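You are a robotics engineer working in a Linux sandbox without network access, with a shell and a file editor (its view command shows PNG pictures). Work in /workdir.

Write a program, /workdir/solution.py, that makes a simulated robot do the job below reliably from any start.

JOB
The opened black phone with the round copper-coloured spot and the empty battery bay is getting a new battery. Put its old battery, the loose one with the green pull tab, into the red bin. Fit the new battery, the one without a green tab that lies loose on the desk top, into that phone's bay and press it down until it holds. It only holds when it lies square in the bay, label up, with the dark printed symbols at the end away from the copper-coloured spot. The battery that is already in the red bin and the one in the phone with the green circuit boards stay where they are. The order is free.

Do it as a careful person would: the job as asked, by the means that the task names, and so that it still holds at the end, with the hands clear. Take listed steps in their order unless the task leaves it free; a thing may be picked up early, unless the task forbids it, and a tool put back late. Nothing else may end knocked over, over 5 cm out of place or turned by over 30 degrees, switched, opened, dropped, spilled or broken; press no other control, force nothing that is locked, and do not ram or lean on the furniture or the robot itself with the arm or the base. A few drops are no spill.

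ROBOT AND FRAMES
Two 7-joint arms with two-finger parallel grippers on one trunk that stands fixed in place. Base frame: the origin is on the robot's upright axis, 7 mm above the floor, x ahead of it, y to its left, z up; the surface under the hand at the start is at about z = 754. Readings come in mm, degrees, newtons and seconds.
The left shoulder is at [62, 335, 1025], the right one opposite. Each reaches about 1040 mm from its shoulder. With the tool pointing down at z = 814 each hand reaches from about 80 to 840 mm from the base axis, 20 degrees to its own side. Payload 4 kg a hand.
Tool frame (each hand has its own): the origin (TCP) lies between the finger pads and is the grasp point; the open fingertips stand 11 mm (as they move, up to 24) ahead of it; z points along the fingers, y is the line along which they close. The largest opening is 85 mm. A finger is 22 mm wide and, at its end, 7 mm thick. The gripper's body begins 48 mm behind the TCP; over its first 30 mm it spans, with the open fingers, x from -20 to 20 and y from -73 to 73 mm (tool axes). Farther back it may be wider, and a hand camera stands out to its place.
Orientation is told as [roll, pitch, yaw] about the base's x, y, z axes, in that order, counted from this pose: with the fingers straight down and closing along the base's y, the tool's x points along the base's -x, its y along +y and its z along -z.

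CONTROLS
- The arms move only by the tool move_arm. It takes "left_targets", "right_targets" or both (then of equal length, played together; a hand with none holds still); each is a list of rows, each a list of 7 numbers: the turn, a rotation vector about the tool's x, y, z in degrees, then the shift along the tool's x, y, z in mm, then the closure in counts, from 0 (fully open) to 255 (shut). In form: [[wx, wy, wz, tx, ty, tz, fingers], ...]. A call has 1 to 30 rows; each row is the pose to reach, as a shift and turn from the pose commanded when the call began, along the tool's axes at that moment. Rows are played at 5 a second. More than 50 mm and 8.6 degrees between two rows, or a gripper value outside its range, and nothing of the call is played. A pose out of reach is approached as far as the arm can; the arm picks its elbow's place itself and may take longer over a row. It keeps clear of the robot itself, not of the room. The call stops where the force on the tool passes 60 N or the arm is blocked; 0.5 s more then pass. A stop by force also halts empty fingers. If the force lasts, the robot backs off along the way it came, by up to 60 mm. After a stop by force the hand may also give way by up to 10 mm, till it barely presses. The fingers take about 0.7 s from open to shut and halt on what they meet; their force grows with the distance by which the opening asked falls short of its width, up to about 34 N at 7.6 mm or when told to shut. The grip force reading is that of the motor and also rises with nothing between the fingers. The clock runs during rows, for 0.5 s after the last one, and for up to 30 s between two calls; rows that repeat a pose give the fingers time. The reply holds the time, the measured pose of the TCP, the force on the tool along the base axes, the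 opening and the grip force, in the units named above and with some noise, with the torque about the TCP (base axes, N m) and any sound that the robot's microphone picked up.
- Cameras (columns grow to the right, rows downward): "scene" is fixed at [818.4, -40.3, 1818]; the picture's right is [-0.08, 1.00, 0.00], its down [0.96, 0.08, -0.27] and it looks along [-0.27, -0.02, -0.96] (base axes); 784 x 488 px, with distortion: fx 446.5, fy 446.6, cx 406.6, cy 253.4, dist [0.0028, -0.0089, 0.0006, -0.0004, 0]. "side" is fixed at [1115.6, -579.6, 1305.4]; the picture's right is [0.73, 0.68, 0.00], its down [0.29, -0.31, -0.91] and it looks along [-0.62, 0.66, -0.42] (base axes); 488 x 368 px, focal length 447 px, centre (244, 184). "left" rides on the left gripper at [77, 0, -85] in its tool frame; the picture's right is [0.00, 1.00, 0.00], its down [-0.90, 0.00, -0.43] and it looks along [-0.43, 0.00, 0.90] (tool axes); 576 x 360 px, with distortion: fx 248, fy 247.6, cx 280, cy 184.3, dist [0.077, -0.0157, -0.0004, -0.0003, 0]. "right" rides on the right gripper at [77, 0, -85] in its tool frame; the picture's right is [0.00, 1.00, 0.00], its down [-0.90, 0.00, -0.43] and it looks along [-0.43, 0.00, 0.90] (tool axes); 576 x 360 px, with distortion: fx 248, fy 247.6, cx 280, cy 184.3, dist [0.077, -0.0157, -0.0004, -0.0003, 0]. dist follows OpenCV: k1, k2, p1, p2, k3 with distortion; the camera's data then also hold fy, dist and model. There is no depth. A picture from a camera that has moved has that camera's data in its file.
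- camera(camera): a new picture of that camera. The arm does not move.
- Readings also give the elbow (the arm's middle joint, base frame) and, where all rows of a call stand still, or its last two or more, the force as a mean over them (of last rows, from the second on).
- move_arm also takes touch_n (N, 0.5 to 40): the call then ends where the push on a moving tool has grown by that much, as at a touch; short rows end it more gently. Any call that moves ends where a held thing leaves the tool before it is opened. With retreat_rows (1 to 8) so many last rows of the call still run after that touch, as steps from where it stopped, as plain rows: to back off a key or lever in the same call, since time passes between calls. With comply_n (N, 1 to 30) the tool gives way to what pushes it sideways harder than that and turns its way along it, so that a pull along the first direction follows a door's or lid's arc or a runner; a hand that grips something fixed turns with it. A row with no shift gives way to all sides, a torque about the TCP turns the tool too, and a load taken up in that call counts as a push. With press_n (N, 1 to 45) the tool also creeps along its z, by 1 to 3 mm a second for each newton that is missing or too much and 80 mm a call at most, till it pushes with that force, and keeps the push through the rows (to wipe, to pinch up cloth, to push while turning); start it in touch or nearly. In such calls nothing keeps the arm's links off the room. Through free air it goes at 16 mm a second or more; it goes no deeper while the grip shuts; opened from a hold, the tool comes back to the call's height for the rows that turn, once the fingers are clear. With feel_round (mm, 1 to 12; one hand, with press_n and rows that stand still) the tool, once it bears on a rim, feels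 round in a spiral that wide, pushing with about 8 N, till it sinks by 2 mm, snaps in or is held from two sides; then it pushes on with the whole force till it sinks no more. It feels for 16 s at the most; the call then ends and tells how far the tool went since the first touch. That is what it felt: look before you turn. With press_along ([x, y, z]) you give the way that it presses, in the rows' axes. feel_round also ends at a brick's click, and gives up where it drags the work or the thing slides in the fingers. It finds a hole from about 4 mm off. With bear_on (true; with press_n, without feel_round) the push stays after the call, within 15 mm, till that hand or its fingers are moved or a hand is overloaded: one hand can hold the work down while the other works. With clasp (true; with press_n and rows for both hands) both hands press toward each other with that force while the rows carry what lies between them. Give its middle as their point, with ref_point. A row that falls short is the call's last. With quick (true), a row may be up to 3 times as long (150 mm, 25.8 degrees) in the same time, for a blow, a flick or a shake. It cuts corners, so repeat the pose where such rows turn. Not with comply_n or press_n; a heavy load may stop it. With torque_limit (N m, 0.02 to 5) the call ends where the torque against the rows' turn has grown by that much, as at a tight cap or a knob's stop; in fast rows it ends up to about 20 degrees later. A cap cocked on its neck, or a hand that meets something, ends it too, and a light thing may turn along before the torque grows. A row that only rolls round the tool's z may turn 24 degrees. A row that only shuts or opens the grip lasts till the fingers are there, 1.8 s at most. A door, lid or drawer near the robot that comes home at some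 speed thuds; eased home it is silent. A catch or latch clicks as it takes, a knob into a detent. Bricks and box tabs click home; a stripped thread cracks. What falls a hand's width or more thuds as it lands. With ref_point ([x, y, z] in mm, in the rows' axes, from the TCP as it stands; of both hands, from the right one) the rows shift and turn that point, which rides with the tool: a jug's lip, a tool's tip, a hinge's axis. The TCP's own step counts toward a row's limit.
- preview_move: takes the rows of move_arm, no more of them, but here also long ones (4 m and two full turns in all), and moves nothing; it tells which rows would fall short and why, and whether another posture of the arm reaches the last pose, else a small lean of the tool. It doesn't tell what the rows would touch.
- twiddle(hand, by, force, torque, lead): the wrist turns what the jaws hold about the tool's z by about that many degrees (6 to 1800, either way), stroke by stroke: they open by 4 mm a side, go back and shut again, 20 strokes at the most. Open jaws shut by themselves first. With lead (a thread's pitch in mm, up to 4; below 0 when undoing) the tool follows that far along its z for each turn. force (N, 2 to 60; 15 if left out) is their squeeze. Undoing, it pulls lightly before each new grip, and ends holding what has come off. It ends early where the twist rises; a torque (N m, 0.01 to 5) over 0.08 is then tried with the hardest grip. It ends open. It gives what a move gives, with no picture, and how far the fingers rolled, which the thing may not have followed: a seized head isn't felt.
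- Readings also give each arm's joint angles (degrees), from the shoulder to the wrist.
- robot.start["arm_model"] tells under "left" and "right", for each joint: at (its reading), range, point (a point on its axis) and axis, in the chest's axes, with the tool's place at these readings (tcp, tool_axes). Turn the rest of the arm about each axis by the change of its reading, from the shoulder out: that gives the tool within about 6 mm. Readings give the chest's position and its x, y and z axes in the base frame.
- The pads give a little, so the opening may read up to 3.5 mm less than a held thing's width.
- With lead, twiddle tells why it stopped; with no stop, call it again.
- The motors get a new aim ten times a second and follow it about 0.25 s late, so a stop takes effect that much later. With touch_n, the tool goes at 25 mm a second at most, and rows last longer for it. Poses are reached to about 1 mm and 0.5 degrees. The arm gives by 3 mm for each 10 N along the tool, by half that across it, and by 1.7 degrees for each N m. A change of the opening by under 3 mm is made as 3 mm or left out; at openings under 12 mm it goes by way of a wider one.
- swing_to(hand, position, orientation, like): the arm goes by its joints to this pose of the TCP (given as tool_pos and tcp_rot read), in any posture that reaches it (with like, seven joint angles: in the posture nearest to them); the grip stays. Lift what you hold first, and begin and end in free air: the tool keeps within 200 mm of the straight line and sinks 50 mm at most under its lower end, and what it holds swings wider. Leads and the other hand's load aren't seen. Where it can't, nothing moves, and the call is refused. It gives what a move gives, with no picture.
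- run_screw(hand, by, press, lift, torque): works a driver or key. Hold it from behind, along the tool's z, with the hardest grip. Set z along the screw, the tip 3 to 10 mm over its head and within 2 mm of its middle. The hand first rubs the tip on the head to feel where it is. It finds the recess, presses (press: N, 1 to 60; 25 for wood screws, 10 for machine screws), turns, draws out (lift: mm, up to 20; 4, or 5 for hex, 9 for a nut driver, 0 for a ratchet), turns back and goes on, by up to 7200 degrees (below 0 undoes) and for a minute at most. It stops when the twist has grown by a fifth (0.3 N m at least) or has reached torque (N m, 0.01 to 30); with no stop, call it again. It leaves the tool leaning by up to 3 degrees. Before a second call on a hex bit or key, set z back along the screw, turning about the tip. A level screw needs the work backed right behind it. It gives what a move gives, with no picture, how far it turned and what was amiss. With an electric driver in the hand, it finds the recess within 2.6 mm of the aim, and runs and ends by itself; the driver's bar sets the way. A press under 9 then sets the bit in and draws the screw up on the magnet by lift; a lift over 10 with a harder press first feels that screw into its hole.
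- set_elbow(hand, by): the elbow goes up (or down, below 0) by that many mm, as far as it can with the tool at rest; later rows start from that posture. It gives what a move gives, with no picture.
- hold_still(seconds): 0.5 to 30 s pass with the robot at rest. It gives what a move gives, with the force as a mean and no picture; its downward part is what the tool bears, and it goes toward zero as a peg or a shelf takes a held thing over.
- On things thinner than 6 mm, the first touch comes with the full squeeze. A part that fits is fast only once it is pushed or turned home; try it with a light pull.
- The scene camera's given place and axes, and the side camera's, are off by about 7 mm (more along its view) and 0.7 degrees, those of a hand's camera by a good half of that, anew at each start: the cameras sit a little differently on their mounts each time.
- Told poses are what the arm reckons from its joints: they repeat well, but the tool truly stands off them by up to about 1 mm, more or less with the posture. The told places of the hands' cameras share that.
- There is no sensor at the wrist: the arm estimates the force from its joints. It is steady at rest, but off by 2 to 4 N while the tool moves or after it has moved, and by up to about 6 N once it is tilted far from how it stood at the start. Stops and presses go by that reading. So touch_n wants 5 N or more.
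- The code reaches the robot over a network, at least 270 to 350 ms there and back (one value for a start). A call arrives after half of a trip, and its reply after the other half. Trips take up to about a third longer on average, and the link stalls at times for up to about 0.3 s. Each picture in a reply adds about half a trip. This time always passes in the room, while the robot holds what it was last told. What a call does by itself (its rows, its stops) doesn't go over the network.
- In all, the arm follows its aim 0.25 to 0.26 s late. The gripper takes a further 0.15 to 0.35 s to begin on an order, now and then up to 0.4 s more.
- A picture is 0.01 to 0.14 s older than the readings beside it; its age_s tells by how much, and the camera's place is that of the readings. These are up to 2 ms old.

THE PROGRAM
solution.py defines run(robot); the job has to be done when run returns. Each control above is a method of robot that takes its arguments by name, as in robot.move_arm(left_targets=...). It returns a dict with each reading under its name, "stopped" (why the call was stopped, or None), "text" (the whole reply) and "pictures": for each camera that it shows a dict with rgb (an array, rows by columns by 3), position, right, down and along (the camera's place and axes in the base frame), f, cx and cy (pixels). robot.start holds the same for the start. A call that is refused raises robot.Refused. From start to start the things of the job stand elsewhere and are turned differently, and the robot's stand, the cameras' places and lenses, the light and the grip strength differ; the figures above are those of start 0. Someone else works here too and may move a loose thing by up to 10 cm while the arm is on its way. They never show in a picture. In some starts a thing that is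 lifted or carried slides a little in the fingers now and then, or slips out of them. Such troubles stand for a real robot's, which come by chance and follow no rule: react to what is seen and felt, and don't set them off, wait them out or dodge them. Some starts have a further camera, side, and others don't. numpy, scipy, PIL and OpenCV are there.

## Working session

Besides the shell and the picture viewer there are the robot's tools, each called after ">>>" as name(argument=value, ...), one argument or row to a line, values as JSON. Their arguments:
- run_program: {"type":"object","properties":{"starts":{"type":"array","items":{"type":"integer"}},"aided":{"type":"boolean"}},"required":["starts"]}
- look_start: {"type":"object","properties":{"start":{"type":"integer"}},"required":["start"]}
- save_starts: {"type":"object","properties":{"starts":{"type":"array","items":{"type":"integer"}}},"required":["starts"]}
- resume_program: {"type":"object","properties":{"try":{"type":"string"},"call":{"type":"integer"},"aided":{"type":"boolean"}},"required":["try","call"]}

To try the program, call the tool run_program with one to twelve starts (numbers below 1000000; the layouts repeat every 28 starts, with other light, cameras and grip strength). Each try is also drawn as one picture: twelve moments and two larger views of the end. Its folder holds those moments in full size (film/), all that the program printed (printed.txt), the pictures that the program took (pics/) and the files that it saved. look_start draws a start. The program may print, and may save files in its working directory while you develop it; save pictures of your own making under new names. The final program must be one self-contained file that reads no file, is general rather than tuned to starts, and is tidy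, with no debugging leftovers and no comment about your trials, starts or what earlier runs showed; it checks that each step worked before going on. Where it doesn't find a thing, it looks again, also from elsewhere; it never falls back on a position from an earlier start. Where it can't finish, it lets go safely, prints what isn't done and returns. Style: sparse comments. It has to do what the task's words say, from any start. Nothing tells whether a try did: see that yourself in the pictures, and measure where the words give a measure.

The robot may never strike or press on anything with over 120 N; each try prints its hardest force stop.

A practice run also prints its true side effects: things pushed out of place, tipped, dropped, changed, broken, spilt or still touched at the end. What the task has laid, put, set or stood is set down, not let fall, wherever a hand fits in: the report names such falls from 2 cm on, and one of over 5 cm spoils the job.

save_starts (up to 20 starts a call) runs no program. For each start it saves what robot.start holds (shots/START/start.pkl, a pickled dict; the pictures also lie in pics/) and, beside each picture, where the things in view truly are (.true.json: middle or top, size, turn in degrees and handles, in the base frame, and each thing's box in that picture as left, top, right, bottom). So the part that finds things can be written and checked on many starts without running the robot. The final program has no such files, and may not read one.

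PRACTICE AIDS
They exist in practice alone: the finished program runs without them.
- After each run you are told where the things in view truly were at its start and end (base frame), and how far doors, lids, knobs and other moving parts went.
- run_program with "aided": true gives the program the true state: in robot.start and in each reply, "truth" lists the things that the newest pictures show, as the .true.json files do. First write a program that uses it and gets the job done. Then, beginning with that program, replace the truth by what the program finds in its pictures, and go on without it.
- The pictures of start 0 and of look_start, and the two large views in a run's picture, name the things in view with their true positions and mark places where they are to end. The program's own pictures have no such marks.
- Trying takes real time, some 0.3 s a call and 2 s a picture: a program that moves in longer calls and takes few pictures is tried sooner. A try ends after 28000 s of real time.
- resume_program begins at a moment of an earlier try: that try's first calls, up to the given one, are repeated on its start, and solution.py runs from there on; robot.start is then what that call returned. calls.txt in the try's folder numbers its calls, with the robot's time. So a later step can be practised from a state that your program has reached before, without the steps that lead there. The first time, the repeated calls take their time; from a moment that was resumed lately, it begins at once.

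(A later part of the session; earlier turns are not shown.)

View /tmp/m.png

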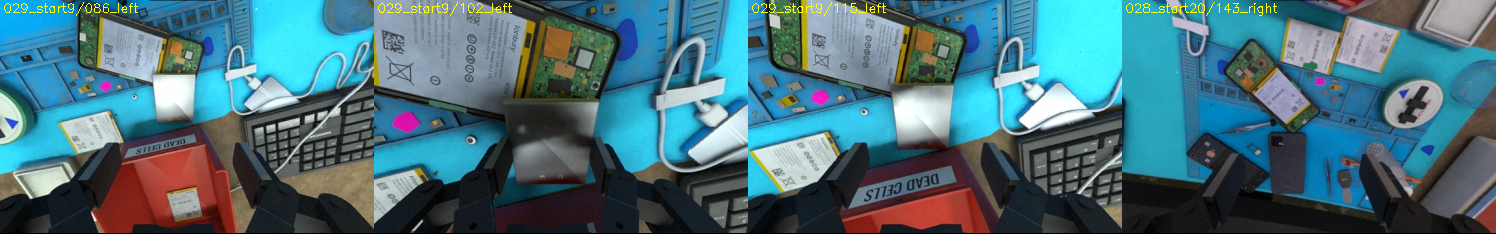

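```bash
cd /workdir/dev && cat p3_job.py && cat build.sh x4.py debug.py
```

```text
# ---------------------------------------------------------------- the job

READY_OPENING, RELEASE_OPENING = 69.0, 67.0
GRIP_STEPS = (65.7, 62.4, 59.0, 52.0)
GRIP_PLACES = (0, -20, 20)
TRAVEL_HEIGHT, CARRY_HEIGHT = 200.0, 25.0
TURNING_ROOM = 100.0
TITLES = {"old": "the old battery", "new": "the new battery", "phone": "the phone", "bin": "the bin"}

# flip turns the hand's camera to either end of the battery; places lie along the battery.
Grip = namedtuple("Grip", "hand flip lean places")


def within(frame, point, half):
    return bool(np.all(np.abs(frame.inverse()(point)[:2]) < half))


def grip_pose(battery, flip, lean, along, opening):
    face = battery if battery.tilt > 1.5 else Pose.flat(*battery.p, battery.yaw)
    return with_tips_at(face @ Pose((along, 0, 0)), flip, lean, opening)


def lies_square(seat):
    return (seat is not None and np.abs(seat.p[:2]).max() < 3 and abs(seat.yaw) < 5
            and seat(BATTERY_CORNERS)[:, 2].max() < 3.4)


class Job:
    def __init__(self, robot):
        self.robot = robot
        readings = dict(robot.start)
        self.hands = [Hand(robot, side, readings) for side in ("left", "right")]
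        self.hand = None
        self.desk = NOMINAL_DESK
        self.places = {}
        self.measured, self.dropped, self.label_down = set(), set(), set()
        self.fitted = []
        self.bin_view = None
        self.held = None
        self.trail = []
        self.barred = []

    # -------- getting about

    def rise(self, hand):
        if hand.pose.p[2] < self.desk + TRAVEL_HEIGHT - 25:
            heights = np.linspace(hand.aim.p[2], self.desk + TRAVEL_HEIGHT - 15, 3)[1:]
            hand.go(*[hand.within_reach(hand.aim.at_height(z)) for z in heights], speed=150)

    def travel(self, pose):
        self.rise(self.hand)
        self.hand.fly(self.hand.within_reach(pose.at_height(self.desk + TRAVEL_HEIGHT)))

    def park(self, hand):
        rest = np.array([450, 360 * hand.outward, NOMINAL_DESK + 340])
        if np.linalg.norm(hand.pose.p - rest) > 20:
            self.rise(hand)
            hand.fly(tool(rest, 90 * hand.outward))

    def use(self, hand):
        """Makes a hand the working one: the other stands aside and this one's camera is calibrated."""
        for other in self.hands:
            if other is not hand:
                self.park(other)
        self.hand = hand
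        if hand.mount is None:
            middle, views = np.array([510, 40 * hand.outward, self.desk]), []
            for spin, lean, height in ((0, 0, 230), (0, 18, 190), (50, -12, 200), (100, 10, 190),
                                       (150, -8, 200), (180, 20, 190)):
                hand.fly(tool(middle + UP * height, spin * hand.outward, lean))
                views.append(hand.look())
            hand.mount, tops = calibrate(views, Pose(middle))
            self.desk = tops - BATTERY_THICKNESS

    def nearest_hand(self, *poses):
        return max(self.hands, key=lambda hand: 80 * (hand is self.hand) + min(
            hand.spare_reach(tool(pose.p, 0)) for pose in poses))

    # -------- looking

    def scene(self):
        return View(self.robot.camera(camera="scene")["pictures"]["scene"])

    def find(self, view, name, near, half):
        plane = Pose((*near.p[:2], self.desk + 7))
        if name == "bin":
            return find_bin(view, self.desk)
        if name == "phone":
            return find_phone(view, plane, half)
        found = find_batteries(view, plane, half)
        if name == "new" and "bin" in self.places:
            found = [(kind, pose) for kind, pose in found if not within(self.places["bin"], pose.p, BIN_INSIDE)]
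        if name == "new" and name in self.dropped:
            # It may have come to lie on the green boards, so the other phone's battery is told by its place.
            poses = [pose for kind, pose in found if kind != "old" and not any(
                apart(pose, other) < 8 and abs(pose.p[2] - other.p[2]) < 5 for other in self.fitted)]
        else:
            poses = [pose for kind, pose in found if kind == name]
        if "new" not in self.dropped:
            self.fitted += [pose for kind, pose in found if kind == "fitted"]
        return min(poses, key=lambda pose: apart(pose, near), default=None)

    def survey(self, name):
        """Places at which a thing shows in views of the whole desk, from above and then by hand."""
        def views():
            for hand in self.hands:
                self.park(hand)
            yield self.scene()
            for hand in reversed(self.hands):
                for x, y in ((430, 20), (610, 20), (560, 200)):
                    self.use(hand)
                    self.rise(hand)
                    hand.fly(tool((x, y * hand.outward, self.desk + 230), 180, 22))
                    yield hand.look()

        return filter(None, (self.find(view, name, Pose((580, 0, 0)), 380) for view in views()))

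    def leads(self, name):
        if name in self.places:
            yield self.places[name]
        for self.places[name] in self.survey(name):
            yield self.places[name]
        raise Trouble(f"{TITLES[name]} was not found")

    def place_of(self, name):
        return next(self.leads(name))

    def measure(self, view, name, guess, **play):
        if name == "phone":
            return measure_phone([view], guess, height_play=0.05 if self.held else 3.0, **play)
        if name in self.label_down:
            return measure_back(view, guess, **(ANY_LIE | play))
        pose = measure_battery(view, guess, **(ANY_LIE | play))
        return None if pose and name == "new" and kind_of_battery(view, pose) == "old" else pose

    def locate(self, name):
        """Finds a battery or the phone by the hand's camera."""
        self.label_down.discard(name)
        for lead in self.leads(name):
            self.use(self.nearest_hand(lead))
            pose = self.look_from_above(name, lead)
            if not pose and name in self.dropped and apart(lead, self.places["bin"]) < BIN_HALF[0] + 100:
                pose = self.look_at_front_wall(name)
            if pose:
                self.places[name] = pose
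                return pose

    def look_from_above(self, name, lead):
        for shift in ((0, 0), (-90, 0), (-20, 80), (-20, -80)):
            self.travel(tool(lead.p + (*shift, 0), tool_yaw(self.hand.aim)) @ Pose((-40, 0, 0)))
            view = self.hand.look()
            if pose := self.find(view, name, lead, 150):
                return pose
            if name in self.dropped and (pose := find_back(view, Pose((*lead.p[:2], self.desk + 9)), 130)):
                self.label_down.add(name)
                return pose
        return None

    def look_at_front_wall(self, name):
        """A battery that stands against the bin's front wall, outside or inside, hardly shows from above."""
        for side, back, lean in ((0, 110, -20), (180, 50, 0), (0, 70, -15)):
            wall = self.places["bin"] @ Pose.flat(3 - BIN_HALF[0], 0, -BIN_HEIGHT, side)
            self.travel(tool(wall((-back, 0, 0)), wall.yaw, lean))
            for kind, pose in find_leaning(self.hand.look(), wall):
                if kind == name:
                    return pose
        return None

    def close_in(self, name, stand, heights):
        """Comes down over a thing in steps, measuring it anew at each."""
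        hand = self.hand
        for height in heights:
            pose = self.places[name]
            goal = hand.within_reach(stand(pose).shifted(height * (pose.R[:, 2] if pose.tilt > 25 else UP)))
            if height > BIN_HEIGHT:
                self.travel(goal)
                hand.go(goal)
            elif hand.move(goal, speed=25, touch_n=8):
                self.barred.append(goal)
                raise Trouble(f"the hand met something on its way to {TITLES[name]}")
            pose = self.measure(hand.look(), name, self.places[name])
            if not pose:
                raise Trouble(f"{TITLES[name]} is no longer where it was seen")
            self.places[name] = pose
        return pose

    # -------- picking up

    def is_free(self, hand, pose, opening):
        points = pose(np.vstack([hand_points(opening), hand_points(max(opening, BATTERY_WIDTH))]))
        return (hand.spare_reach(pose.shifted(25 * UP)) > 4 and clearance(self.places["bin"], points) > 2
                and pose.tilt < 60 and points[:, 2].min() > self.desk - 8 + pose.tilt / 5)

    def is_in_sight(self, battery, pose):
        lines = np.linspace(battery(BATTERY_CORNERS[::2]), pose(CAMERA_PLACE), 20)
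        return clearance(self.places["bin"], lines.reshape(-1, 3)) > -6

    def plan_grip(self, name, battery, like=None):
        """The easiest grip that has room, if any; with like, by the same hand from the same end."""
        box, options = self.places["bin"], []
        ends = [(like.hand, like.flip)] if like else product(self.hands, (0, 180))
        for (hand, flip), lean in product(ends, (0, 5, -5, 10, -10, 16, -16, 22, -22, 28, -28)):
            poses = [grip_pose(battery, flip, lean, along, READY_OPENING) for along in GRIP_PLACES]
            free = [along for along, pose in zip(GRIP_PLACES, poses) if self.is_free(hand, pose, READY_OPENING)]
            camera_ahead = level_unit(poses[0].R[:, 0]) @ level_unit(box.p - battery.p)
            cost = abs(lean) / 8 + 1.5 * (hand is not self.hand) + (0 not in free) - 0.2 * len(free)
            cost += max(poses[0].tilt - 30, 0) / 6
            cost += 0.4 * (-camera_ahead if name == "old" else camera_ahead)
            cost += 5 * (not self.is_in_sight(battery, poses[0]))
            cost += 3 * sum(apart(poses[0], pose) < 20 and poses[0].R[:, 0] @ pose.R[:, 0] > 0 for pose in self.barred)
            if free:
                options.append((cost, Grip(hand, flip, lean, free)))
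        return min(options, key=lambda option: option[0], default=(0, None))[1]

    def reach_round(self, battery, flip, lean, along):
        """Lowers the open fingers beside a battery; gives the side on which one was held up, or 0."""
        hand = self.hand
        start = grip_pose(battery, flip, lean, along, READY_OPENING)
        normal = start.R @ turn((0, -lean, 0)) @ -UP
        hand.go(start.shifted(12 * normal), speed=60)
        hand.set_opening(READY_OPENING)
        torque = hand.read("torque")
        hand.feel(-20 * normal)
        slope = abs(start.R[2, 1])
        depth = (start.p - hand.pose.p) @ normal
        side = np.cross(start.R[:, 1], normal) @ (hand.read("torque") - torque)
        print("depth", round(depth, 1), "slope", round(slope, 2), "side", round(side, 2), flip, lean, along)
        if depth + 10 * min(slope, 0.15) < 2.8:
            hand.go(start.shifted(12 * normal), speed=60)
            return 1 if side > 0 else -1
        depth = min(depth - 0.5 + 3 * slope, BATTERY_THICKNESS)
        grip = grip_pose(battery, flip, lean, along, BATTERY_WIDTH).shifted(-depth * normal)
        hand.go(grip)
        hand.trim(grip.p, (0.9, 0.9, 0.4))
        return 0

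    def drag(self, name, shift):
        """Slides a battery with the shut fingertips."""
        hand, battery = self.hand, self.places[name]
        spot = Pose(battery((0.4 * level_unit(shift @ battery.R) * (*BATTERY.half, 0))))
        poses = [with_tips_at(spot, tool_yaw(hand.aim) + spin, lean, 0)
                 for lean in (0, 12, -12, 24, -24) for spin in (0, 30, -30, 60, -60, 90, -90, 135, -135, 180)]
        pose = next((pose for pose in poses if self.is_free(hand, pose, 0)), None)
        if not pose:
            raise Trouble(f"{TITLES[name]} lies out of reach")
        if abs(wrap(tool_yaw(pose) - tool_yaw(hand.aim))) > 10 or apart(pose, hand.aim) > 45:
            self.travel(pose)
        hand.set_opening(0)
        hand.move(pose.shifted(8 * UP), speed=25, touch_n=8)
        if not hand.feel(-16 * UP) or abs(hand.pose.p[2] - pose.p[2]) > 4:
            raise Trouble(f"the fingertips did not meet {TITLES[name]}")
        hand.move(hand.aim.shifted(shift), speed=15, press_n=7)
        self.places[name] = battery.shifted(shift)

    def grip_for(self, name, like=None):
        """A grip for a battery; where there is none, it is slid away from the bin for the next try."""
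        battery, box = self.places[name], self.places["bin"]
        grip = self.plan_grip(name, battery, like)
        if grip:
            return grip
        beside = box.inverse()(battery.p)[1]
        away = level_unit(box.R @ (-1, np.sign(beside) * (abs(beside) > BIN_HALF[1]), 0))
        far = next((far for far in (15, 25) if self.plan_grip(name, battery.shifted((far - 10) * away))), 35)
        self.drag(name, far * away)
        raise Trouble(f"{TITLES[name]} lay where no hand could grip it")

    def pick(self, name):
        def stand(battery):
            nonlocal grip
            grip = self.grip_for(name, grip)
            return grip_pose(battery, grip.flip, grip.lean, grip.places[0], READY_OPENING)

        grip = self.grip_for(name)
        hand = grip.hand
        self.use(hand)
        hand.set_opening(FULL_OPENING)
        battery = self.close_in(name, stand, (135, 55, 18))
        grip = self.grip_for(name, grip)
        for along in grip.places:
            side = self.reach_round(battery, grip.flip, grip.lean, along)
            if not side:
                hand.set_opening(*GRIP_STEPS)
                break
        if not hand.holding:
            hand.set_opening(READY_OPENING)
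            hand.go(hand.aim.shifted(25 * UP), speed=60)
            again = self.measure(hand.look(), name, battery)
            if again:
                self.places[name] = again
                self.drag(name, 18 * level_unit(-side * hand.aim.R[:, 1] if side else again.R[:, 2]))
            raise Trouble(f"the fingers did not get round {TITLES[name]}")
        self.held, self.trail = hand.pose.inverse() @ battery, [hand.aim]
        self.check_grip(name)
        lifted = max(self.hover(hand.aim, CARRY_HEIGHT), hand.aim.shifted(12 * UP), key=lambda pose: pose.p[2])
        self.carry(name, lifted, speed=60)

    # -------- carrying

    def load_points(self):
        return np.vstack([hand_points(RELEASE_OPENING), self.held(BATTERY_CORNERS)])

    def hover(self, pose, height):
        """The tool pose at which the hand with its battery clears the desk by that height."""
        for _ in range(2):
            pose = self.hand.within_reach(pose)
            pose = pose.shifted(UP * (self.desk + height - pose(self.load_points())[:, 2].min()))
        return pose

    def check_grip(self, name):
        """Measures how the battery sits in the fingers, which keep it in the middle between them."""
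        hand = self.hand
        self.places[name] = hand.pose @ Pose(self.held.p * (1, 0, 1), self.held.R)
        if not hand.holding:
            self.dropped.add(name)
            raise Slip(f"{TITLES[name]} slipped out of the fingers")
        pose = self.measure(hand.look(), name, self.places[name], **HELD)
        if pose:
            self.places[name], self.held = pose, hand.pose.inverse() @ pose
            print("held", self.held.p, turn_vector(self.held.R @ TOOL_DOWN))
        elif name == "new":
            raise Trouble(f"{TITLES[name]} has shifted in the fingers")

    def carry(self, name, *goals, speed=100.0):
        try:
            self.hand.go(*goals, speed=speed)
            self.trail += goals
        finally:
            self.check_grip(name)

    def way_from_bin(self):
        """A straight step back to where the hand has room to turn, if it has none."""
        box, aim = self.places["bin"], self.hand.aim
        if not within(box, aim.p, np.add(BIN_HALF, TURNING_ROOM)):
            return []
        return [aim.shifted(-(box.inverse()(aim.p)[0] + BIN_HALF[0] + TURNING_ROOM) * box.R[:, 0])]

    def release(self):
        self.hand.set_opening(RELEASE_OPENING)
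        self.held = None

    def let_go(self):
        """Leaves the hand empty and clear, with a held battery back where it was taken from."""
        hand = self.hand
        if hand is None:
            return
        if self.held and hand.holding:
            hand.move(*self.trail[:0:-1], self.trail[0].shifted(8 * UP), speed=100)
            if hand.holding and hand.feel(UP * (self.desk - hand.aim.p[2])):
                hand.move(hand.aim.shifted(0.5 * UP))
        if 45 < hand.opening < RELEASE_OPENING - 1:
            self.release()
        self.held = None
        self.rise(hand)
        hand.set_opening(FULL_OPENING)

    # -------- the old battery

    def measure_bin(self):
        for hand in self.hands:
            self.park(hand)
        self.bin_view = self.scene()
        for box in self.leads("bin"):
            self.use(self.nearest_hand(self.place_of("old")))
            hand, seen = self.hand, []
            for back, spin in ((50, 30), (35, 45), (70, 15), (20, 30)):
                self.travel(tool(box((-back, 0, 0)), box.yaw + 180 - spin * hand.outward, 18))
                view = hand.look()
                pose, share = fit([view], BIN_EDGES, box.at_height(self.desk + BIN_HEIGHT), (30, 12, 4, 2))
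                if share > 0.55 and fit([view], BIN_EDGES[2:], pose, (2,))[1] > 0.4:
                    box = self.places["bin"] = pose
                    if any(apart(pose, other) < 4 and abs(pose.yaw - other.yaw) < 2 for other in seen):
                        self.measured.add("bin")
                        return
                    seen.append(pose)

    def way_into_bin(self):
        """Over the low front wall; the knuckles are as wide as the bin, so the hand goes in turned."""
        hand, box, options = self.hand, self.places["bin"], []
        for spin in range(15, 45, 5):
            for lean in range(8, 36):
                pose = tool(box((-46, 0, 0)), box.yaw + 180 - spin * hand.outward, lean)
                points = box.inverse()(pose(self.load_points()))
                height = points[:, 2] - points[:, 2].min()
                across, low = points[height < BIN_HEIGHT, 1], points[height < BIN_FRONT, 0]
                pose = pose.shifted(box.R @ (16 - BIN_INSIDE[0] - low.min(), -(across.max() + across.min()) / 2,
                                             BIN_FRONT + 10 - BIN_HEIGHT - points[:, 2].min()))
                if hand.spare_reach(pose) > 6:
                    options.append((np.ptp(across) + 0.3 * lean, pose))
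                    break
        if not options:
            raise Trouble("the bin is out of reach")
        over = min(options, key=lambda option: option[0])[1]
        print("entry", [round(o[0]) for o in options], box.inverse() @ over)
        before = [tool(box((-BIN_HALF[0] - gap, 0, 0)), tool_yaw(over)) for gap in (TURNING_ROOM, 70)]
        return self.hover(before[0], CARRY_HEIGHT), self.hover(before[1], BIN_FRONT + 10), over

    def put_in_bin(self):
        hand = self.hand
        before, raised, over = self.way_into_bin()
        self.carry("old", *self.way_from_bin(), before)
        if has_bin_moved(self.bin_view, self.scene(), self.places["bin"]):
            self.measured.remove("bin")
            del self.places["bin"]
            raise Trouble("the bin is no longer where it was seen")
        before, raised, over = self.way_into_bin()
        self.carry("old", raised, over)
        if not hand.feel(-(BIN_FRONT - 5) * UP, speed=25, force=8):
            hand.feel(-25 * UP)
        self.check_grip("old")
        if hand.pose.p[2] > over.p[2] - BIN_FRONT + 10:
            raise Trouble("the hand met something on its way into the bin")
        self.release()
        self.dropped.add("old")

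    def bin_old_battery(self):
        if "bin" not in self.measured:
            self.measure_bin()
        if not within(self.places["bin"], self.locate("old").p, BIN_INSIDE):
            self.pick("old")
            self.put_in_bin()
            self.let_go()
            if not within(self.places["bin"], self.locate("old").p, BIN_INSIDE):
                raise Trouble("the old battery is not seen in the bin")

    # -------- the new battery

    def lay_in_bay(self):
        hand, phone = self.hand, self.places["phone"]
        self.carry("new", *self.way_from_bin(), self.hover(phone @ BAY @ self.held.inverse(), CARRY_HEIGHT))
        for gap in (8, 1.5, 0, 0, 0, 0):
            tips = self.held.inverse()(tip_points(BATTERY_WIDTH))[:, 2].min()
            target = (phone @ BAY).shifted((gap + max(4.2, 0.4 - tips)) * UP)
            miss = target.inverse() @ self.places["new"]
            if gap or abs(miss.yaw) > 1 or miss.tilt > 1.5:
                self.carry("new", target @ self.held.inverse(), speed=60)
            else:
                self.carry("new", hand.aim.shifted(0.75 * (target.p - self.places["new"].p)))
            view = hand.look(self.held)
            before, phone = phone, self.measure(view, "phone", phone) or self.measure(view, "phone", phone, reaches=FAR)
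            if not phone and gap > 5:
                phone = before
            if not phone:
                self.measured.remove("phone")
                raise Trouble("the phone is no longer where it was seen")
            self.places["phone"] = phone
            miss = (phone @ BAY).inverse() @ self.places["new"]
            print("miss", miss)
            if not gap and np.abs(miss.p[:2]).max() < 0.5 and abs(miss.yaw) < 1:
                break
        self.release()
        hand.go(hand.aim.shifted(15 * UP), speed=60)

    def look_at_seat(self):
        """The battery's pose in the bay's frame, or None if the two are not seen together."""
        hand, bay = self.hand, self.places["phone"] @ BAY
        yaw = min((bay.yaw, bay.yaw + 180), key=lambda yaw: abs(wrap(yaw - tool_yaw(hand.aim))))
        if hand.aim.p[2] > bay.p[2] + 80 or abs(wrap(yaw - tool_yaw(hand.aim))) > 20:
            self.travel(tool(bay.p, yaw))
        hand.go(tool(bay.p + 36 * UP, yaw), speed=100)
        hand.set_opening(FULL_OPENING)
        view = hand.look()
        phone = measure_phone([view], self.places["phone"]) or self.find(view, "phone", bay, 50)
        battery = phone and self.measure(view, "new", self.places["new"], reaches=FAR)
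        if not battery:
            return None
        self.places.update(phone=phone, new=battery)
        print("seat", (phone @ BAY).inverse() @ battery)
        return (phone @ BAY).inverse() @ battery

    def settle(self):
        """Nudges in a battery that has just caught on the bay's rim; tells whether it then lies square."""
        seat = self.look_at_seat()
        for _ in range(2):
            if seat and not lies_square(seat) and np.abs(seat.p).max() < 8 and abs(seat.yaw) < 3:
                way = (self.places["phone"].R @ -seat.p) * (1, 1, 0)
                self.drag("new", way + level_unit(way))
                self.hand.go(self.hand.aim.shifted(12 * UP), speed=40)
                seat = self.look_at_seat()
        return lies_square(seat)

    def press_home(self):
        hand = self.hand
        hand.set_opening(0)
        if not hand.feel(-20 * UP):
            raise Trouble("the fingertips did not meet the new battery")
        snapped = any(hand.press(force, 2.0) for force in (12, 22, 33, 45))
        hand.move(hand.aim.shifted(12 * UP), speed=40)
        return snapped

    def fit_new_battery(self):
        self.place_of("bin")
        if "phone" not in self.measured:
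            self.use(self.nearest_hand(self.place_of("new"), self.place_of("phone")))
            self.locate("phone")
            self.close_in("phone", lambda pose: tool(pose.p, pose.yaw), (135, 50))
            self.measured.add("phone")
        battery = self.locate("new")
        if "new" in self.label_down:
            raise Trouble("the new battery lies label down")
        if not (apart(battery, self.places["phone"] @ BAY) < 25 and self.settle()):
            self.pick("new")
            self.lay_in_bay()
            if not self.settle():
                raise Trouble("the new battery does not lie square in the bay")
        snapped = self.press_home()
        seat = self.look_at_seat()
        if not lies_square(seat) or not (snapped or seat.p[2] < 0.5):
            raise Trouble("the new battery did not snap in")

    def attempt(self, step):
        """Runs a step till it works; gives the last reason if it never does."""
        reasons = []
        while len(reasons) < 20:
            try:
                return step()
            except (Trouble, self.robot.Refused) as trouble:
                reasons.append(str(trouble))
                hopeless = not isinstance(trouble, Slip) and reasons.count(reasons[-1]) >= 5
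                print(f"Retry: {trouble}")
            with suppress(Trouble, self.robot.Refused):
                self.let_go()
            if hopeless:
                break
        return reasons[-1]


def run(robot):
    job = Job(robot)
    steps = {"the old battery is not in the bin": job.bin_old_battery,
             "the new battery is not fitted": job.fit_new_battery}
    for lack, step in steps.items():
        reason = job.attempt(step)
        if reason:
            print(f"Not done: {lack}: {reason}")
    for hand in job.hands:
        with suppress(Trouble, robot.Refused):
            job.park(hand)
#!/bin/bash
cd /workdir/dev; cat p[0-9]_*.py > sol.py
if [ "$1" = final ]; then cp sol.py ../solution.py; else cat sol.py $1 debug.py > ../solution.py; fi


_init = Job.__init__
def _init2(self, robot):
    _init(self, robot)
    self.dropped.add('old'); self.places['old'] = Pose((*self.hands[0].pose.p[:2], 770))
Job.__init__ = _init2
Job.fit_new_battery = lambda self: None


np.set_printoptions(suppress=True, precision=2, linewidth=200)
Pose.__repr__ = lambda s: f"<{s.p} yaw {s.yaw:.2f} tilt {s.tilt:.1f}>"
import pickle as _pk, traceback as _tb, sys as _sys
class _Spy:
    def __init__(s, r):
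        s.r, s.start, s.Refused, s.n, s.T = r, r.start, r.Refused, 0, {}
        s.truth(r.start)
    def truth(s, rep):
        for t in rep.get('truth') or []:
            if t['name'] in ('green-tab battery', 'new battery', 'opened black phone', 'red battery bin'):
                v = (t['centre'], t['yaw'], t['tilt'])
                if s.T.get(t['name']) != v: print('      TRUE', t['name'], *v)
                s.T[t['name']] = v
    def __getattr__(s, name):
        def call(**k):
            rep = getattr(s.r, name)(**k); s.n += 1
            if name == 'camera': print(f'  #{s.n} cam', k['camera'])
            elif 't' in rep:
                side = 'left' if 'left_targets' in k else 'right' if 'right_targets' in k else getattr(_Spy, 'side', 'left'); _Spy.side = side
                g = lambda n: rep[f'{side}_{n}']
                extra = [l.replace('the force on the tool changed by as much as was asked; the commanded pose now lies on the row'+chr(39)+'s line, as far along as the tool got','TOUCH') for l in rep['text'].split('\n') if not l.startswith(('left', 'right', 'chest', 't:'))]
                print(f'  #{s.n} t{rep["t"]} {side[0]}', g('tool_pos'), g('tcp_rot'), 'F', g('force'), 'w', g('gripper_width'), g('finger_force'), 'J' + ','.join(str(round(j)) for j in g('joint angles')), *[f'{a}={b}' for a, b in k.items() if 'targets' not in a], *extra)
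            s.truth(rep)
            return rep
        return call
def _trace(name, depth=[0]):
    f = globals()[name]
    def g(*a, **k):
        depth[0] += 1
        try: r = f(*a, **k)
        finally: depth[0] -= 1
        if depth[0] == 0: print('   ', name, r if name != 'calibrate' else (r[0].p, turn_vector(r[0].R), r[1]))
        return r
    globals()[name] = g
for _n in ('calibrate', 'fit', 'measure_battery', 'find_batteries', 'find_back', 'measure_back', 'has_bin_moved', 'measure_phone', 'find_phone', 'find_bin'): _trace(_n)
_views = {}
_look = Hand.look
def _look2(s, *a, **k):
    v = _look(s, *a, **k); _views[s.robot.n] = dict(side=s.side, p=v.pose.p, R=v.pose.R, tp=s.pose.p, tR=s.pose.R, w=s.opening, clear=cv2.imencode('.png', v.clear)[1], told=(v.told.p, v.told.R)); return v
Hand.look = _look2
_run = run
def run(robot):
    out = _sys.stdout; _sys.stdout = open('log.txt', 'w', buffering=1)
    try: _run(_Spy(robot))
    except Exception: print('CRASH', _tb.format_exc())
    finally:
        _sys.stdout = out; _pk.dump(_views, open('views.pkl', 'wb'))
        print(''.join([l[:160] for l in open('log.txt') if l.startswith(('CRASH', 'Not', 'Done', 'Retry'))][-8:]))
```

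```bash
cd /workdir/dev && cat p0_geometry.py p2_hand.py
```

```text
"""Swap a phone's battery: the old one goes into the red bin, the new one into the phone's bay."""
from collections import namedtuple
from contextlib import suppress
from itertools import product

import cv2
import numpy as np
from scipy.ndimage import gaussian_filter1d, map_coordinates
from scipy.optimize import least_squares
from scipy.spatial.transform import Rotation

UP = np.array([0.0, 0.0, 1.0])
TOOL_DOWN = np.diag([-1.0, 1.0, -1.0])
NOMINAL_DESK = 760.0


class Trouble(Exception):
    """A step did not work."""


class OutOfReach(Trouble):
    """An arm fell short of a pose."""


class Slip(Trouble):
    """A battery has left the fingers."""


# ---------------------------------------------------------------- geometry

def turn(vector):
    return Rotation.from_rotvec(np.asarray(vector, float), degrees=True).as_matrix()


def turn_vector(matrix):
    return Rotation.from_matrix(matrix).as_rotvec(degrees=True)


def wrap(angle):
    return (angle + 180.0) % 360.0 - 180.0


def heading(vector):
    return float(np.degrees(np.arctan2(vector[1], vector[0])))


def level_unit(vector):
    return np.multiply(vector, (1, 1, 0)) / (np.hypot(*vector[:2]) + 1e-9)


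def apart(a, b):
    """The level distance between two poses."""
    return float(np.hypot(*(a.p - b.p)[:2]))


class Pose:
    def __init__(self, p=(0, 0, 0), R=None):
        self.p = np.array(p, float)
        self.R = np.eye(3) if R is None else R

    @staticmethod
    def flat(x, y, z, yaw):
        return Pose((x, y, z), turn(UP * yaw))

    def __matmul__(self, other):
        return Pose(self(other.p), self.R @ other.R)

    def __call__(self, points):
        return np.asarray(points, float) @ self.R.T + self.p

    def inverse(self):
        return Pose(-self.R.T @ self.p, self.R.T)

    def shifted(self, by):
        return Pose(self.p + by, self.R)

    def at_height(self, z):
        return Pose((self.p[0], self.p[1], z), self.R)

    @property
    def yaw(self):
        return heading(self.R[:, 0])

    @property
    def tilt(self):
        return float(np.degrees(np.arccos(min(1.0, abs(self.R[2, 2])))))


class View:
    """A picture with its camera; mount corrects the camera's told place."""

    def __init__(self, picture, mount=None):
        axes = np.column_stack([picture[k] for k in ("right", "down", "along")])
        self.told = Pose(picture["position"], Rotation.from_matrix(axes).as_matrix())
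        self.pose = self.told @ (mount or Pose())
        self.rgb = np.ascontiguousarray(picture["rgb"], np.uint8)
        self.focal = np.array([picture["f"], picture.get("fy", picture["f"])], float)
        self.centre = np.array([picture["cx"], picture["cy"]], float)
        self.dist = np.array(picture.get("dist", np.zeros(5)), float)
        self.clear = np.ones(self.rgb.shape[:2], np.uint8)

    def _distort(self, xy):
        k1, k2, p1, p2, k3 = self.dist
        x, y = xy[..., 0], xy[..., 1]
        r = np.minimum(x * x + y * y, 3.0)
        gain = 1 + r * (k1 + r * (k2 + r * k3))
        return np.stack([x * gain + 2 * p1 * x * y + p2 * (r + 2 * x * x),
                         y * gain + 2 * p2 * x * y + p1 * (r + 2 * y * y)], -1)

    def project(self, points):
        local = self.pose.inverse()(points)
        xy = np.clip(local[..., :2] / np.maximum(local[..., 2:], 1e-3), -4, 4)
        return self._distort(xy) * self.focal + self.centre

    def undistort(self, pixels):
        seen = (np.asarray(pixels, float) - self.centre) / self.focal
        xy = seen.copy()
        for _ in range(10):
            xy += seen - self._distort(xy)
        return xy

    def sample(self, points, image=None):
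        """Colours at a 2D array of points, and which of them are in clear view."""
        uv = self.project(points).astype(np.float32)
        colours = cv2.remap(self.rgb if image is None else image, uv, None, cv2.INTER_LINEAR,
                            borderMode=cv2.BORDER_REPLICATE)
        return colours, cv2.remap(self.clear, uv, None, cv2.INTER_NEAREST) > 0


def grid(pose, half_x, half_y, step):
    """Points of a pose's xy plane; rows run along its x, columns along its y."""
    nx, ny = int(half_x / step), int(half_y / step)
    x, y = np.meshgrid(np.arange(-nx, nx + 1) * step, np.arange(-ny, ny + 1) * step, indexing="ij")
    return pose(np.stack([x, y, np.zeros_like(x)], -1))


# ---------------------------------------------------------------- hand camera calibration

def local_contrast(rgb, valid):
    grey = np.log(rgb.astype(np.float32).mean(-1) + 25)
    weight = valid.astype(np.float32)
    mean = cv2.GaussianBlur(grey * weight, (0, 0), 9) / (cv2.GaussianBlur(weight, (0, 0), 9) + 1e-4)
    detail = cv2.GaussianBlur((grey - mean) * weight, (0, 0), 0.9)
    return np.clip(128 + 130 * detail, 0, 255).astype(np.uint8)


def track_desk(views, plane):
    """Follows desk features from the first view into the others; gives rays and which are seen."""
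    points = grid(plane, 220, 280, 1.0)
    images, masks = [], []
    for view in views:
        rgb, valid = view.sample(points)
        images.append(local_contrast(rgb, valid))
        masks.append(cv2.erode(valid.astype(np.uint8), np.ones((17, 17), np.uint8), borderValue=0))
    corners = cv2.goodFeaturesToTrack(images[0], 600, 0.01, 7, mask=masks[0], blockSize=7)
    if corners is None:
        raise Trouble("the hand camera shows no features")
    rays, seen = [], []
    for view, image, mask in zip(views, images, masks):
        flow = dict(winSize=(15, 15), maxLevel=2)
        there, ok, _ = cv2.calcOpticalFlowPyrLK(images[0], image, corners, None, **flow)
        back, ok_back, _ = cv2.calcOpticalFlowPyrLK(image, images[0], there, None, **flow)
        at = there[:, 0, ::-1].T
        good = (ok & ok_back).ravel() > 0
        good &= np.linalg.norm(back - corners, axis=-1).ravel() < 0.5
        seen.append(good & (map_coordinates(mask, at, order=0) > 0))
        spots = np.stack([map_coordinates(points[..., k], at, order=1, mode="nearest") for k in range(3)], -1)
        rays.append(view.undistort(view.project(spots)))
    return np.array(rays), np.array(seen)


def calibrate(views, plane):
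    """Finds the correction of a hand camera's mount, and the height of the flat things on the desk."""
    rays, seen = track_desk(views, plane)

    def triangulate(x):
        poses = [view.told @ Pose(x[:3], turn(x[3:])) for view in views]
        normal, target = 1e-9 * np.eye(3), 0
        for pose, xy, ok in zip(poses, rays, seen):
            d = np.column_stack([xy, np.ones(len(xy))]) @ pose.R.T
            d /= np.linalg.norm(d, axis=1, keepdims=True)
            across = (np.eye(3) - d[:, :, None] * d[:, None, :]) * ok[:, None, None]
            normal, target = normal + across, target + across @ pose.p
        return poses, np.linalg.solve(normal, target[..., None])[..., 0]

    def misses(x):
        poses, points = triangulate(x)
        local = np.array([pose.inverse()(points) for pose in poses])
        return (local[..., :2] / local[..., 2:] - rays) * seen[..., None] * views[0].focal

    def residuals(x):
        return np.concatenate([misses(x)[seen].ravel(), x[:3] / 8, x[3:]])

    x = np.zeros(6)
    for limit in (2.5, 1.2, 0.8, 0.8):
        enough = seen.sum(0) >= 3
        if enough.sum() < 30:
            raise Trouble("too few desk features to calibrate the hand camera")
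        rays, seen = rays[:, enough], seen[:, enough]
        x = least_squares(residuals, x, loss="soft_l1", f_scale=0.4, max_nfev=15).x
        seen = seen & (np.linalg.norm(misses(x), axis=-1) < limit)
    heights = triangulate(x)[1][seen.sum(0) >= 3, 2]
    return Pose(x[:3], turn(x[3:])), float(np.percentile(heights[np.abs(heights - np.median(heights)) < 15], 15))


# ---------------------------------------------------------------- the hands

FULL_OPENING = 85.3
CAMERA_PLACE = (77.0, 0.0, -85.0)


def fingertip(opening):
    """How far the fingertips stand ahead of the TCP; they swing forward as they close."""
    return float(np.sqrt(57.5 ** 2 - (opening / 2 - 5.7) ** 2) - 33.0)


def tool(position, yaw, lean=0.0):
    """The tool pointing down; a lean above 0 tips the wrist away from the camera's side."""
    return Pose(position, turn(UP * yaw) @ turn((0, lean, 0)) @ TOOL_DOWN)


def tool_yaw(pose):
    return wrap(heading(pose.R[:, 1]) - 90)


def finger_points(opening):
    """Outer points of one finger with its links, in the tool frame."""
    pad, tip = opening / 2, fingertip(opening)
    profile = [(11, pad, tip), (11, pad + 8, tip), (11, pad + 14, tip - 8), (11, pad, tip - 42),
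               (20, pad + 3, tip - 40), (20, pad + 15, tip - 40), (13, pad + 32, tip - 47),
               (8, max(pad + 32, 68), -60), (8, 70, -85), (20, 10, -70)]
    return np.array([(side * x, y, z) for x, y, z in profile for side in (-1, 1)], float)


def hand_points(opening):
    """Outer points of the whole hand with its cameras, in the tool frame."""
    finger = finger_points(opening)
    finger = np.linspace(finger[:-2], finger[2:], 5).reshape(-1, 3)
    body = [turn(UP * angle) @ (radius, 0, z) for angle in range(0, 360, 20)
            for radius, z in ((36, -90), (40, -120), (46, -145))]
    cameras = [(x, y, z) for x, z in ((40, -95), (60, -85), (76, -80), (92, -78), (100, -105)) for y in (-16, 0, 16)]
    return np.vstack([finger, finger * (1, -1, 1), body, cameras])


def tip_points(opening):
    return np.array([(x, y * opening / 2, fingertip(opening)) for x in (-11, 11) for y in (-1, 1)])


def with_tips_at(spot, yaw, lean, opening):
    """The tool pose whose fingertips just reach down to the origin of a frame."""
    local = tool((0, 0, 0), yaw, lean)
    tips = local(tip_points(opening))
    return spot @ local.shifted(-np.array([*tips.mean(0)[:2], tips[:, 2].min()]))


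class Hand:
    def __init__(self, robot, side, readings):
        self.robot, self.side, self.readings = robot, side, readings
        self.outward = 1 if side == "left" else -1
        model = robot.start["arm_model"][side]
        joints = np.array(model["point"], float)
        self.shoulder = joints[1] + robot.start["chest position"]
        self.arm_length = np.linalg.norm(joints[3] - joints[1]) + np.linalg.norm(joints[5] - joints[3])
        self.hand_length = np.linalg.norm(model["tcp"] - joints[5])
        self.aim = self.pose
        self.closure = 0
        self.mount = None

    def read(self, name):
        return np.array(self.readings[f"{self.side}_{name}"], float)

    @property
    def pose(self):
        rotation = Rotation.from_euler("xyz", self.read("tcp_rot"), degrees=True).as_matrix()
        return Pose(self.read("tool_pos"), rotation @ TOOL_DOWN)

    @property
    def opening(self):
        return float(self.read("gripper_width"))

    @property
    def holding(self):
        return abs(self.opening - BATTERY_WIDTH) < 5.5 and self.read("finger_force") > 8

    def spare_reach(self, pose):
        wrist = pose((0, 0, -self.hand_length))
        return self.arm_length - np.linalg.norm(wrist - self.shoulder)

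    def within_reach(self, pose):
        """The pose, leaning toward the shoulder as far as the arm's length asks."""
        axis = np.cross(level_unit(pose.p - self.shoulder), UP)
        leaning = [Pose(pose.p, turn(axis * lean) @ pose.R) for lean in range(0, 46, 2)]
        return next((p for p in leaning if self.spare_reach(p) > 4), leaning[-1])

    def spin(self, start, goal, roll):
        """The turn about the vertical to a goal that keeps the wrist roll in range, and that roll."""
        swing = heading(goal.p - self.shoulder) - heading(start.p - self.shoulder)
        short = wrap(tool_yaw(goal) - tool_yaw(start))
        ways = [(by, roll + self.outward * (swing - by)) for by in (short, short - 360, short + 360)]
        return ways[0] if abs(ways[0][1]) < 185 or abs(swing - short) < 10 else min(ways, key=lambda way: abs(way[1]))

    def play(self, rows, **options):
        rows = [[float(v) for v in row] + [self.closure] for row in rows]
        reply = self.robot.move_arm(**{f"{self.side}_targets": rows}, **options)
        self.readings.update(reply)
        return reply

    def move(self, *goals, speed=200.0, **options):
        """Goes through the goals in straight lines and comes to rest; gives the reason if it was stopped."""
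        path, start, roll = [], self.aim, self.read("joint angles")[6]
        for goal in goals:
            spin, roll = self.spin(start, goal, roll)
            rest = turn_vector((turn(UP * spin) @ start.R).T @ goal.R)
            count = max(np.linalg.norm(goal.p - start.p) * 5 / speed, (abs(spin) + np.linalg.norm(rest)) / 8.0)
            pace = np.convolve(np.ones(int(count) + 1), [1] if options else [1, 1, 1])
            for share in np.cumsum(pace) / pace.sum():
                path.append(Pose(start.p + share * (goal.p - start.p),
                                 turn(UP * spin * share) @ start.R @ turn(rest * share)))
            start = goal
        path += path[-1:]
        for first in range(0, len(path), 30):
            part = path[first:first + 30]
            steps = [self.aim.inverse() @ pose for pose in part]
            stopped = self.play([[*turn_vector(step.R), *step.p] for step in steps], **options)["stopped"]
            self.aim = min(part, key=lambda pose: np.linalg.norm(pose.p - self.pose.p)) if stopped else part[-1]
            if stopped or np.linalg.norm(self.aim.p - self.pose.p) > 10:
                break
        if np.linalg.norm(turn_vector(self.aim.R.T @ self.pose.R)) > 0.9:
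            self.aim = self.pose
        elif stopped or np.linalg.norm(self.aim.p - self.pose.p) > 1.3:
            self.aim = Pose(self.pose.p, self.aim.R)
        return stopped

    def go(self, *goals, speed=200.0):
        stopped = self.move(*goals, speed=speed)
        if not stopped and np.linalg.norm(self.pose.p - goals[-1].p) > 2:
            stopped = self.move(goals[-1], speed=speed)
        if stopped:
            raise Trouble(f"the {self.side} hand was stopped ({stopped})")
        miss = goals[-1].inverse() @ self.pose
        if np.linalg.norm(miss.p) > 5 or np.linalg.norm(turn_vector(miss.R)) > 4:
            raise OutOfReach(f"the {self.side} arm fell short of a pose")

    def unwind(self, goal):
        """Swings the arm by its joints into an easy posture, elbow up, above the goal."""
        bearing = heading(goal.p - self.shoulder)
        roll = float(np.clip(wrap(180 + self.outward * (bearing - tool_yaw(goal))), -170, 170))
        high = tool((*goal.p[:2], max(goal.p[2], self.pose.p[2]) + 40), bearing + self.outward * (180 - roll))
        high = high.shifted(1.3 * min(0, self.spare_reach(high) - 40) * level_unit(high.p - self.shoulder))
        self.move(self.aim.at_height(high.p[2]))
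        self.readings.update(self.robot.swing_to(
            hand=self.side, position=high.p.tolist(), orientation=[0, 0, tool_yaw(high)],
            like=[-self.outward * bearing, 25, 0, 80, 0, 75, roll]))
        self.aim = self.pose

    def fly(self, goal):
        """A move high over the desk, which leaves the arm in an easy posture."""
        with suppress(OutOfReach):
            self.go(goal)
            if abs(self.read("joint angles")[2]) < 80:
                return
        self.unwind(goal)
        self.go(goal)

    def trim(self, position, tolerance):
        """Takes out what the joints' friction leaves of a move."""
        for _ in range(4):
            miss = position - self.pose.p
            if np.all(np.abs(miss) < tolerance):
                break
            self.go(self.aim.shifted(0.7 * miss))

    def feel(self, shift, speed=10.0, force=6.0):
        """Moves till something is felt; tells whether it was."""
        return bool(self.move(self.aim.shifted(shift), speed=speed, touch_n=force))

    def press(self, force, seconds):
        """Pushes along the tool; tells whether a catch was heard."""
        text = self.play([np.zeros(6)] * int(5 * seconds), press_n=force)["text"]
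        return any(line.startswith("heard") and ("snap" in line or "click" in line) for line in text.splitlines())

    def set_opening(self, *openings):
        for opening in openings:
            closure = int(np.clip(round(255 * (1 - opening / FULL_OPENING)), 0, 255))
            if closure != self.closure or abs(self.opening - opening) > 3:
                self.closure = closure
                self.play([np.zeros(6)])

    def look(self, held=None):
        """A picture by the hand's camera, without the fingers and a battery held at that pose."""
        view = View(self.robot.camera(camera=self.side)["pictures"][self.side], self.mount)
        blocks = [finger_points(self.opening) * (1, side, 1) for side in (-1, 1)]
        if held:
            blocks.append(held([(*corner, 0) for corner in outline(0, 0, *BATTERY.half)]))
        for block in blocks:
            hull = cv2.convexHull(np.round(view.project(self.pose(block))).astype(np.int32))
            cv2.fillConvexPoly(view.clear, hull, 0)
            cv2.polylines(view.clear, [hull], True, 0, 8 if self.mount else 36)
        return view
```

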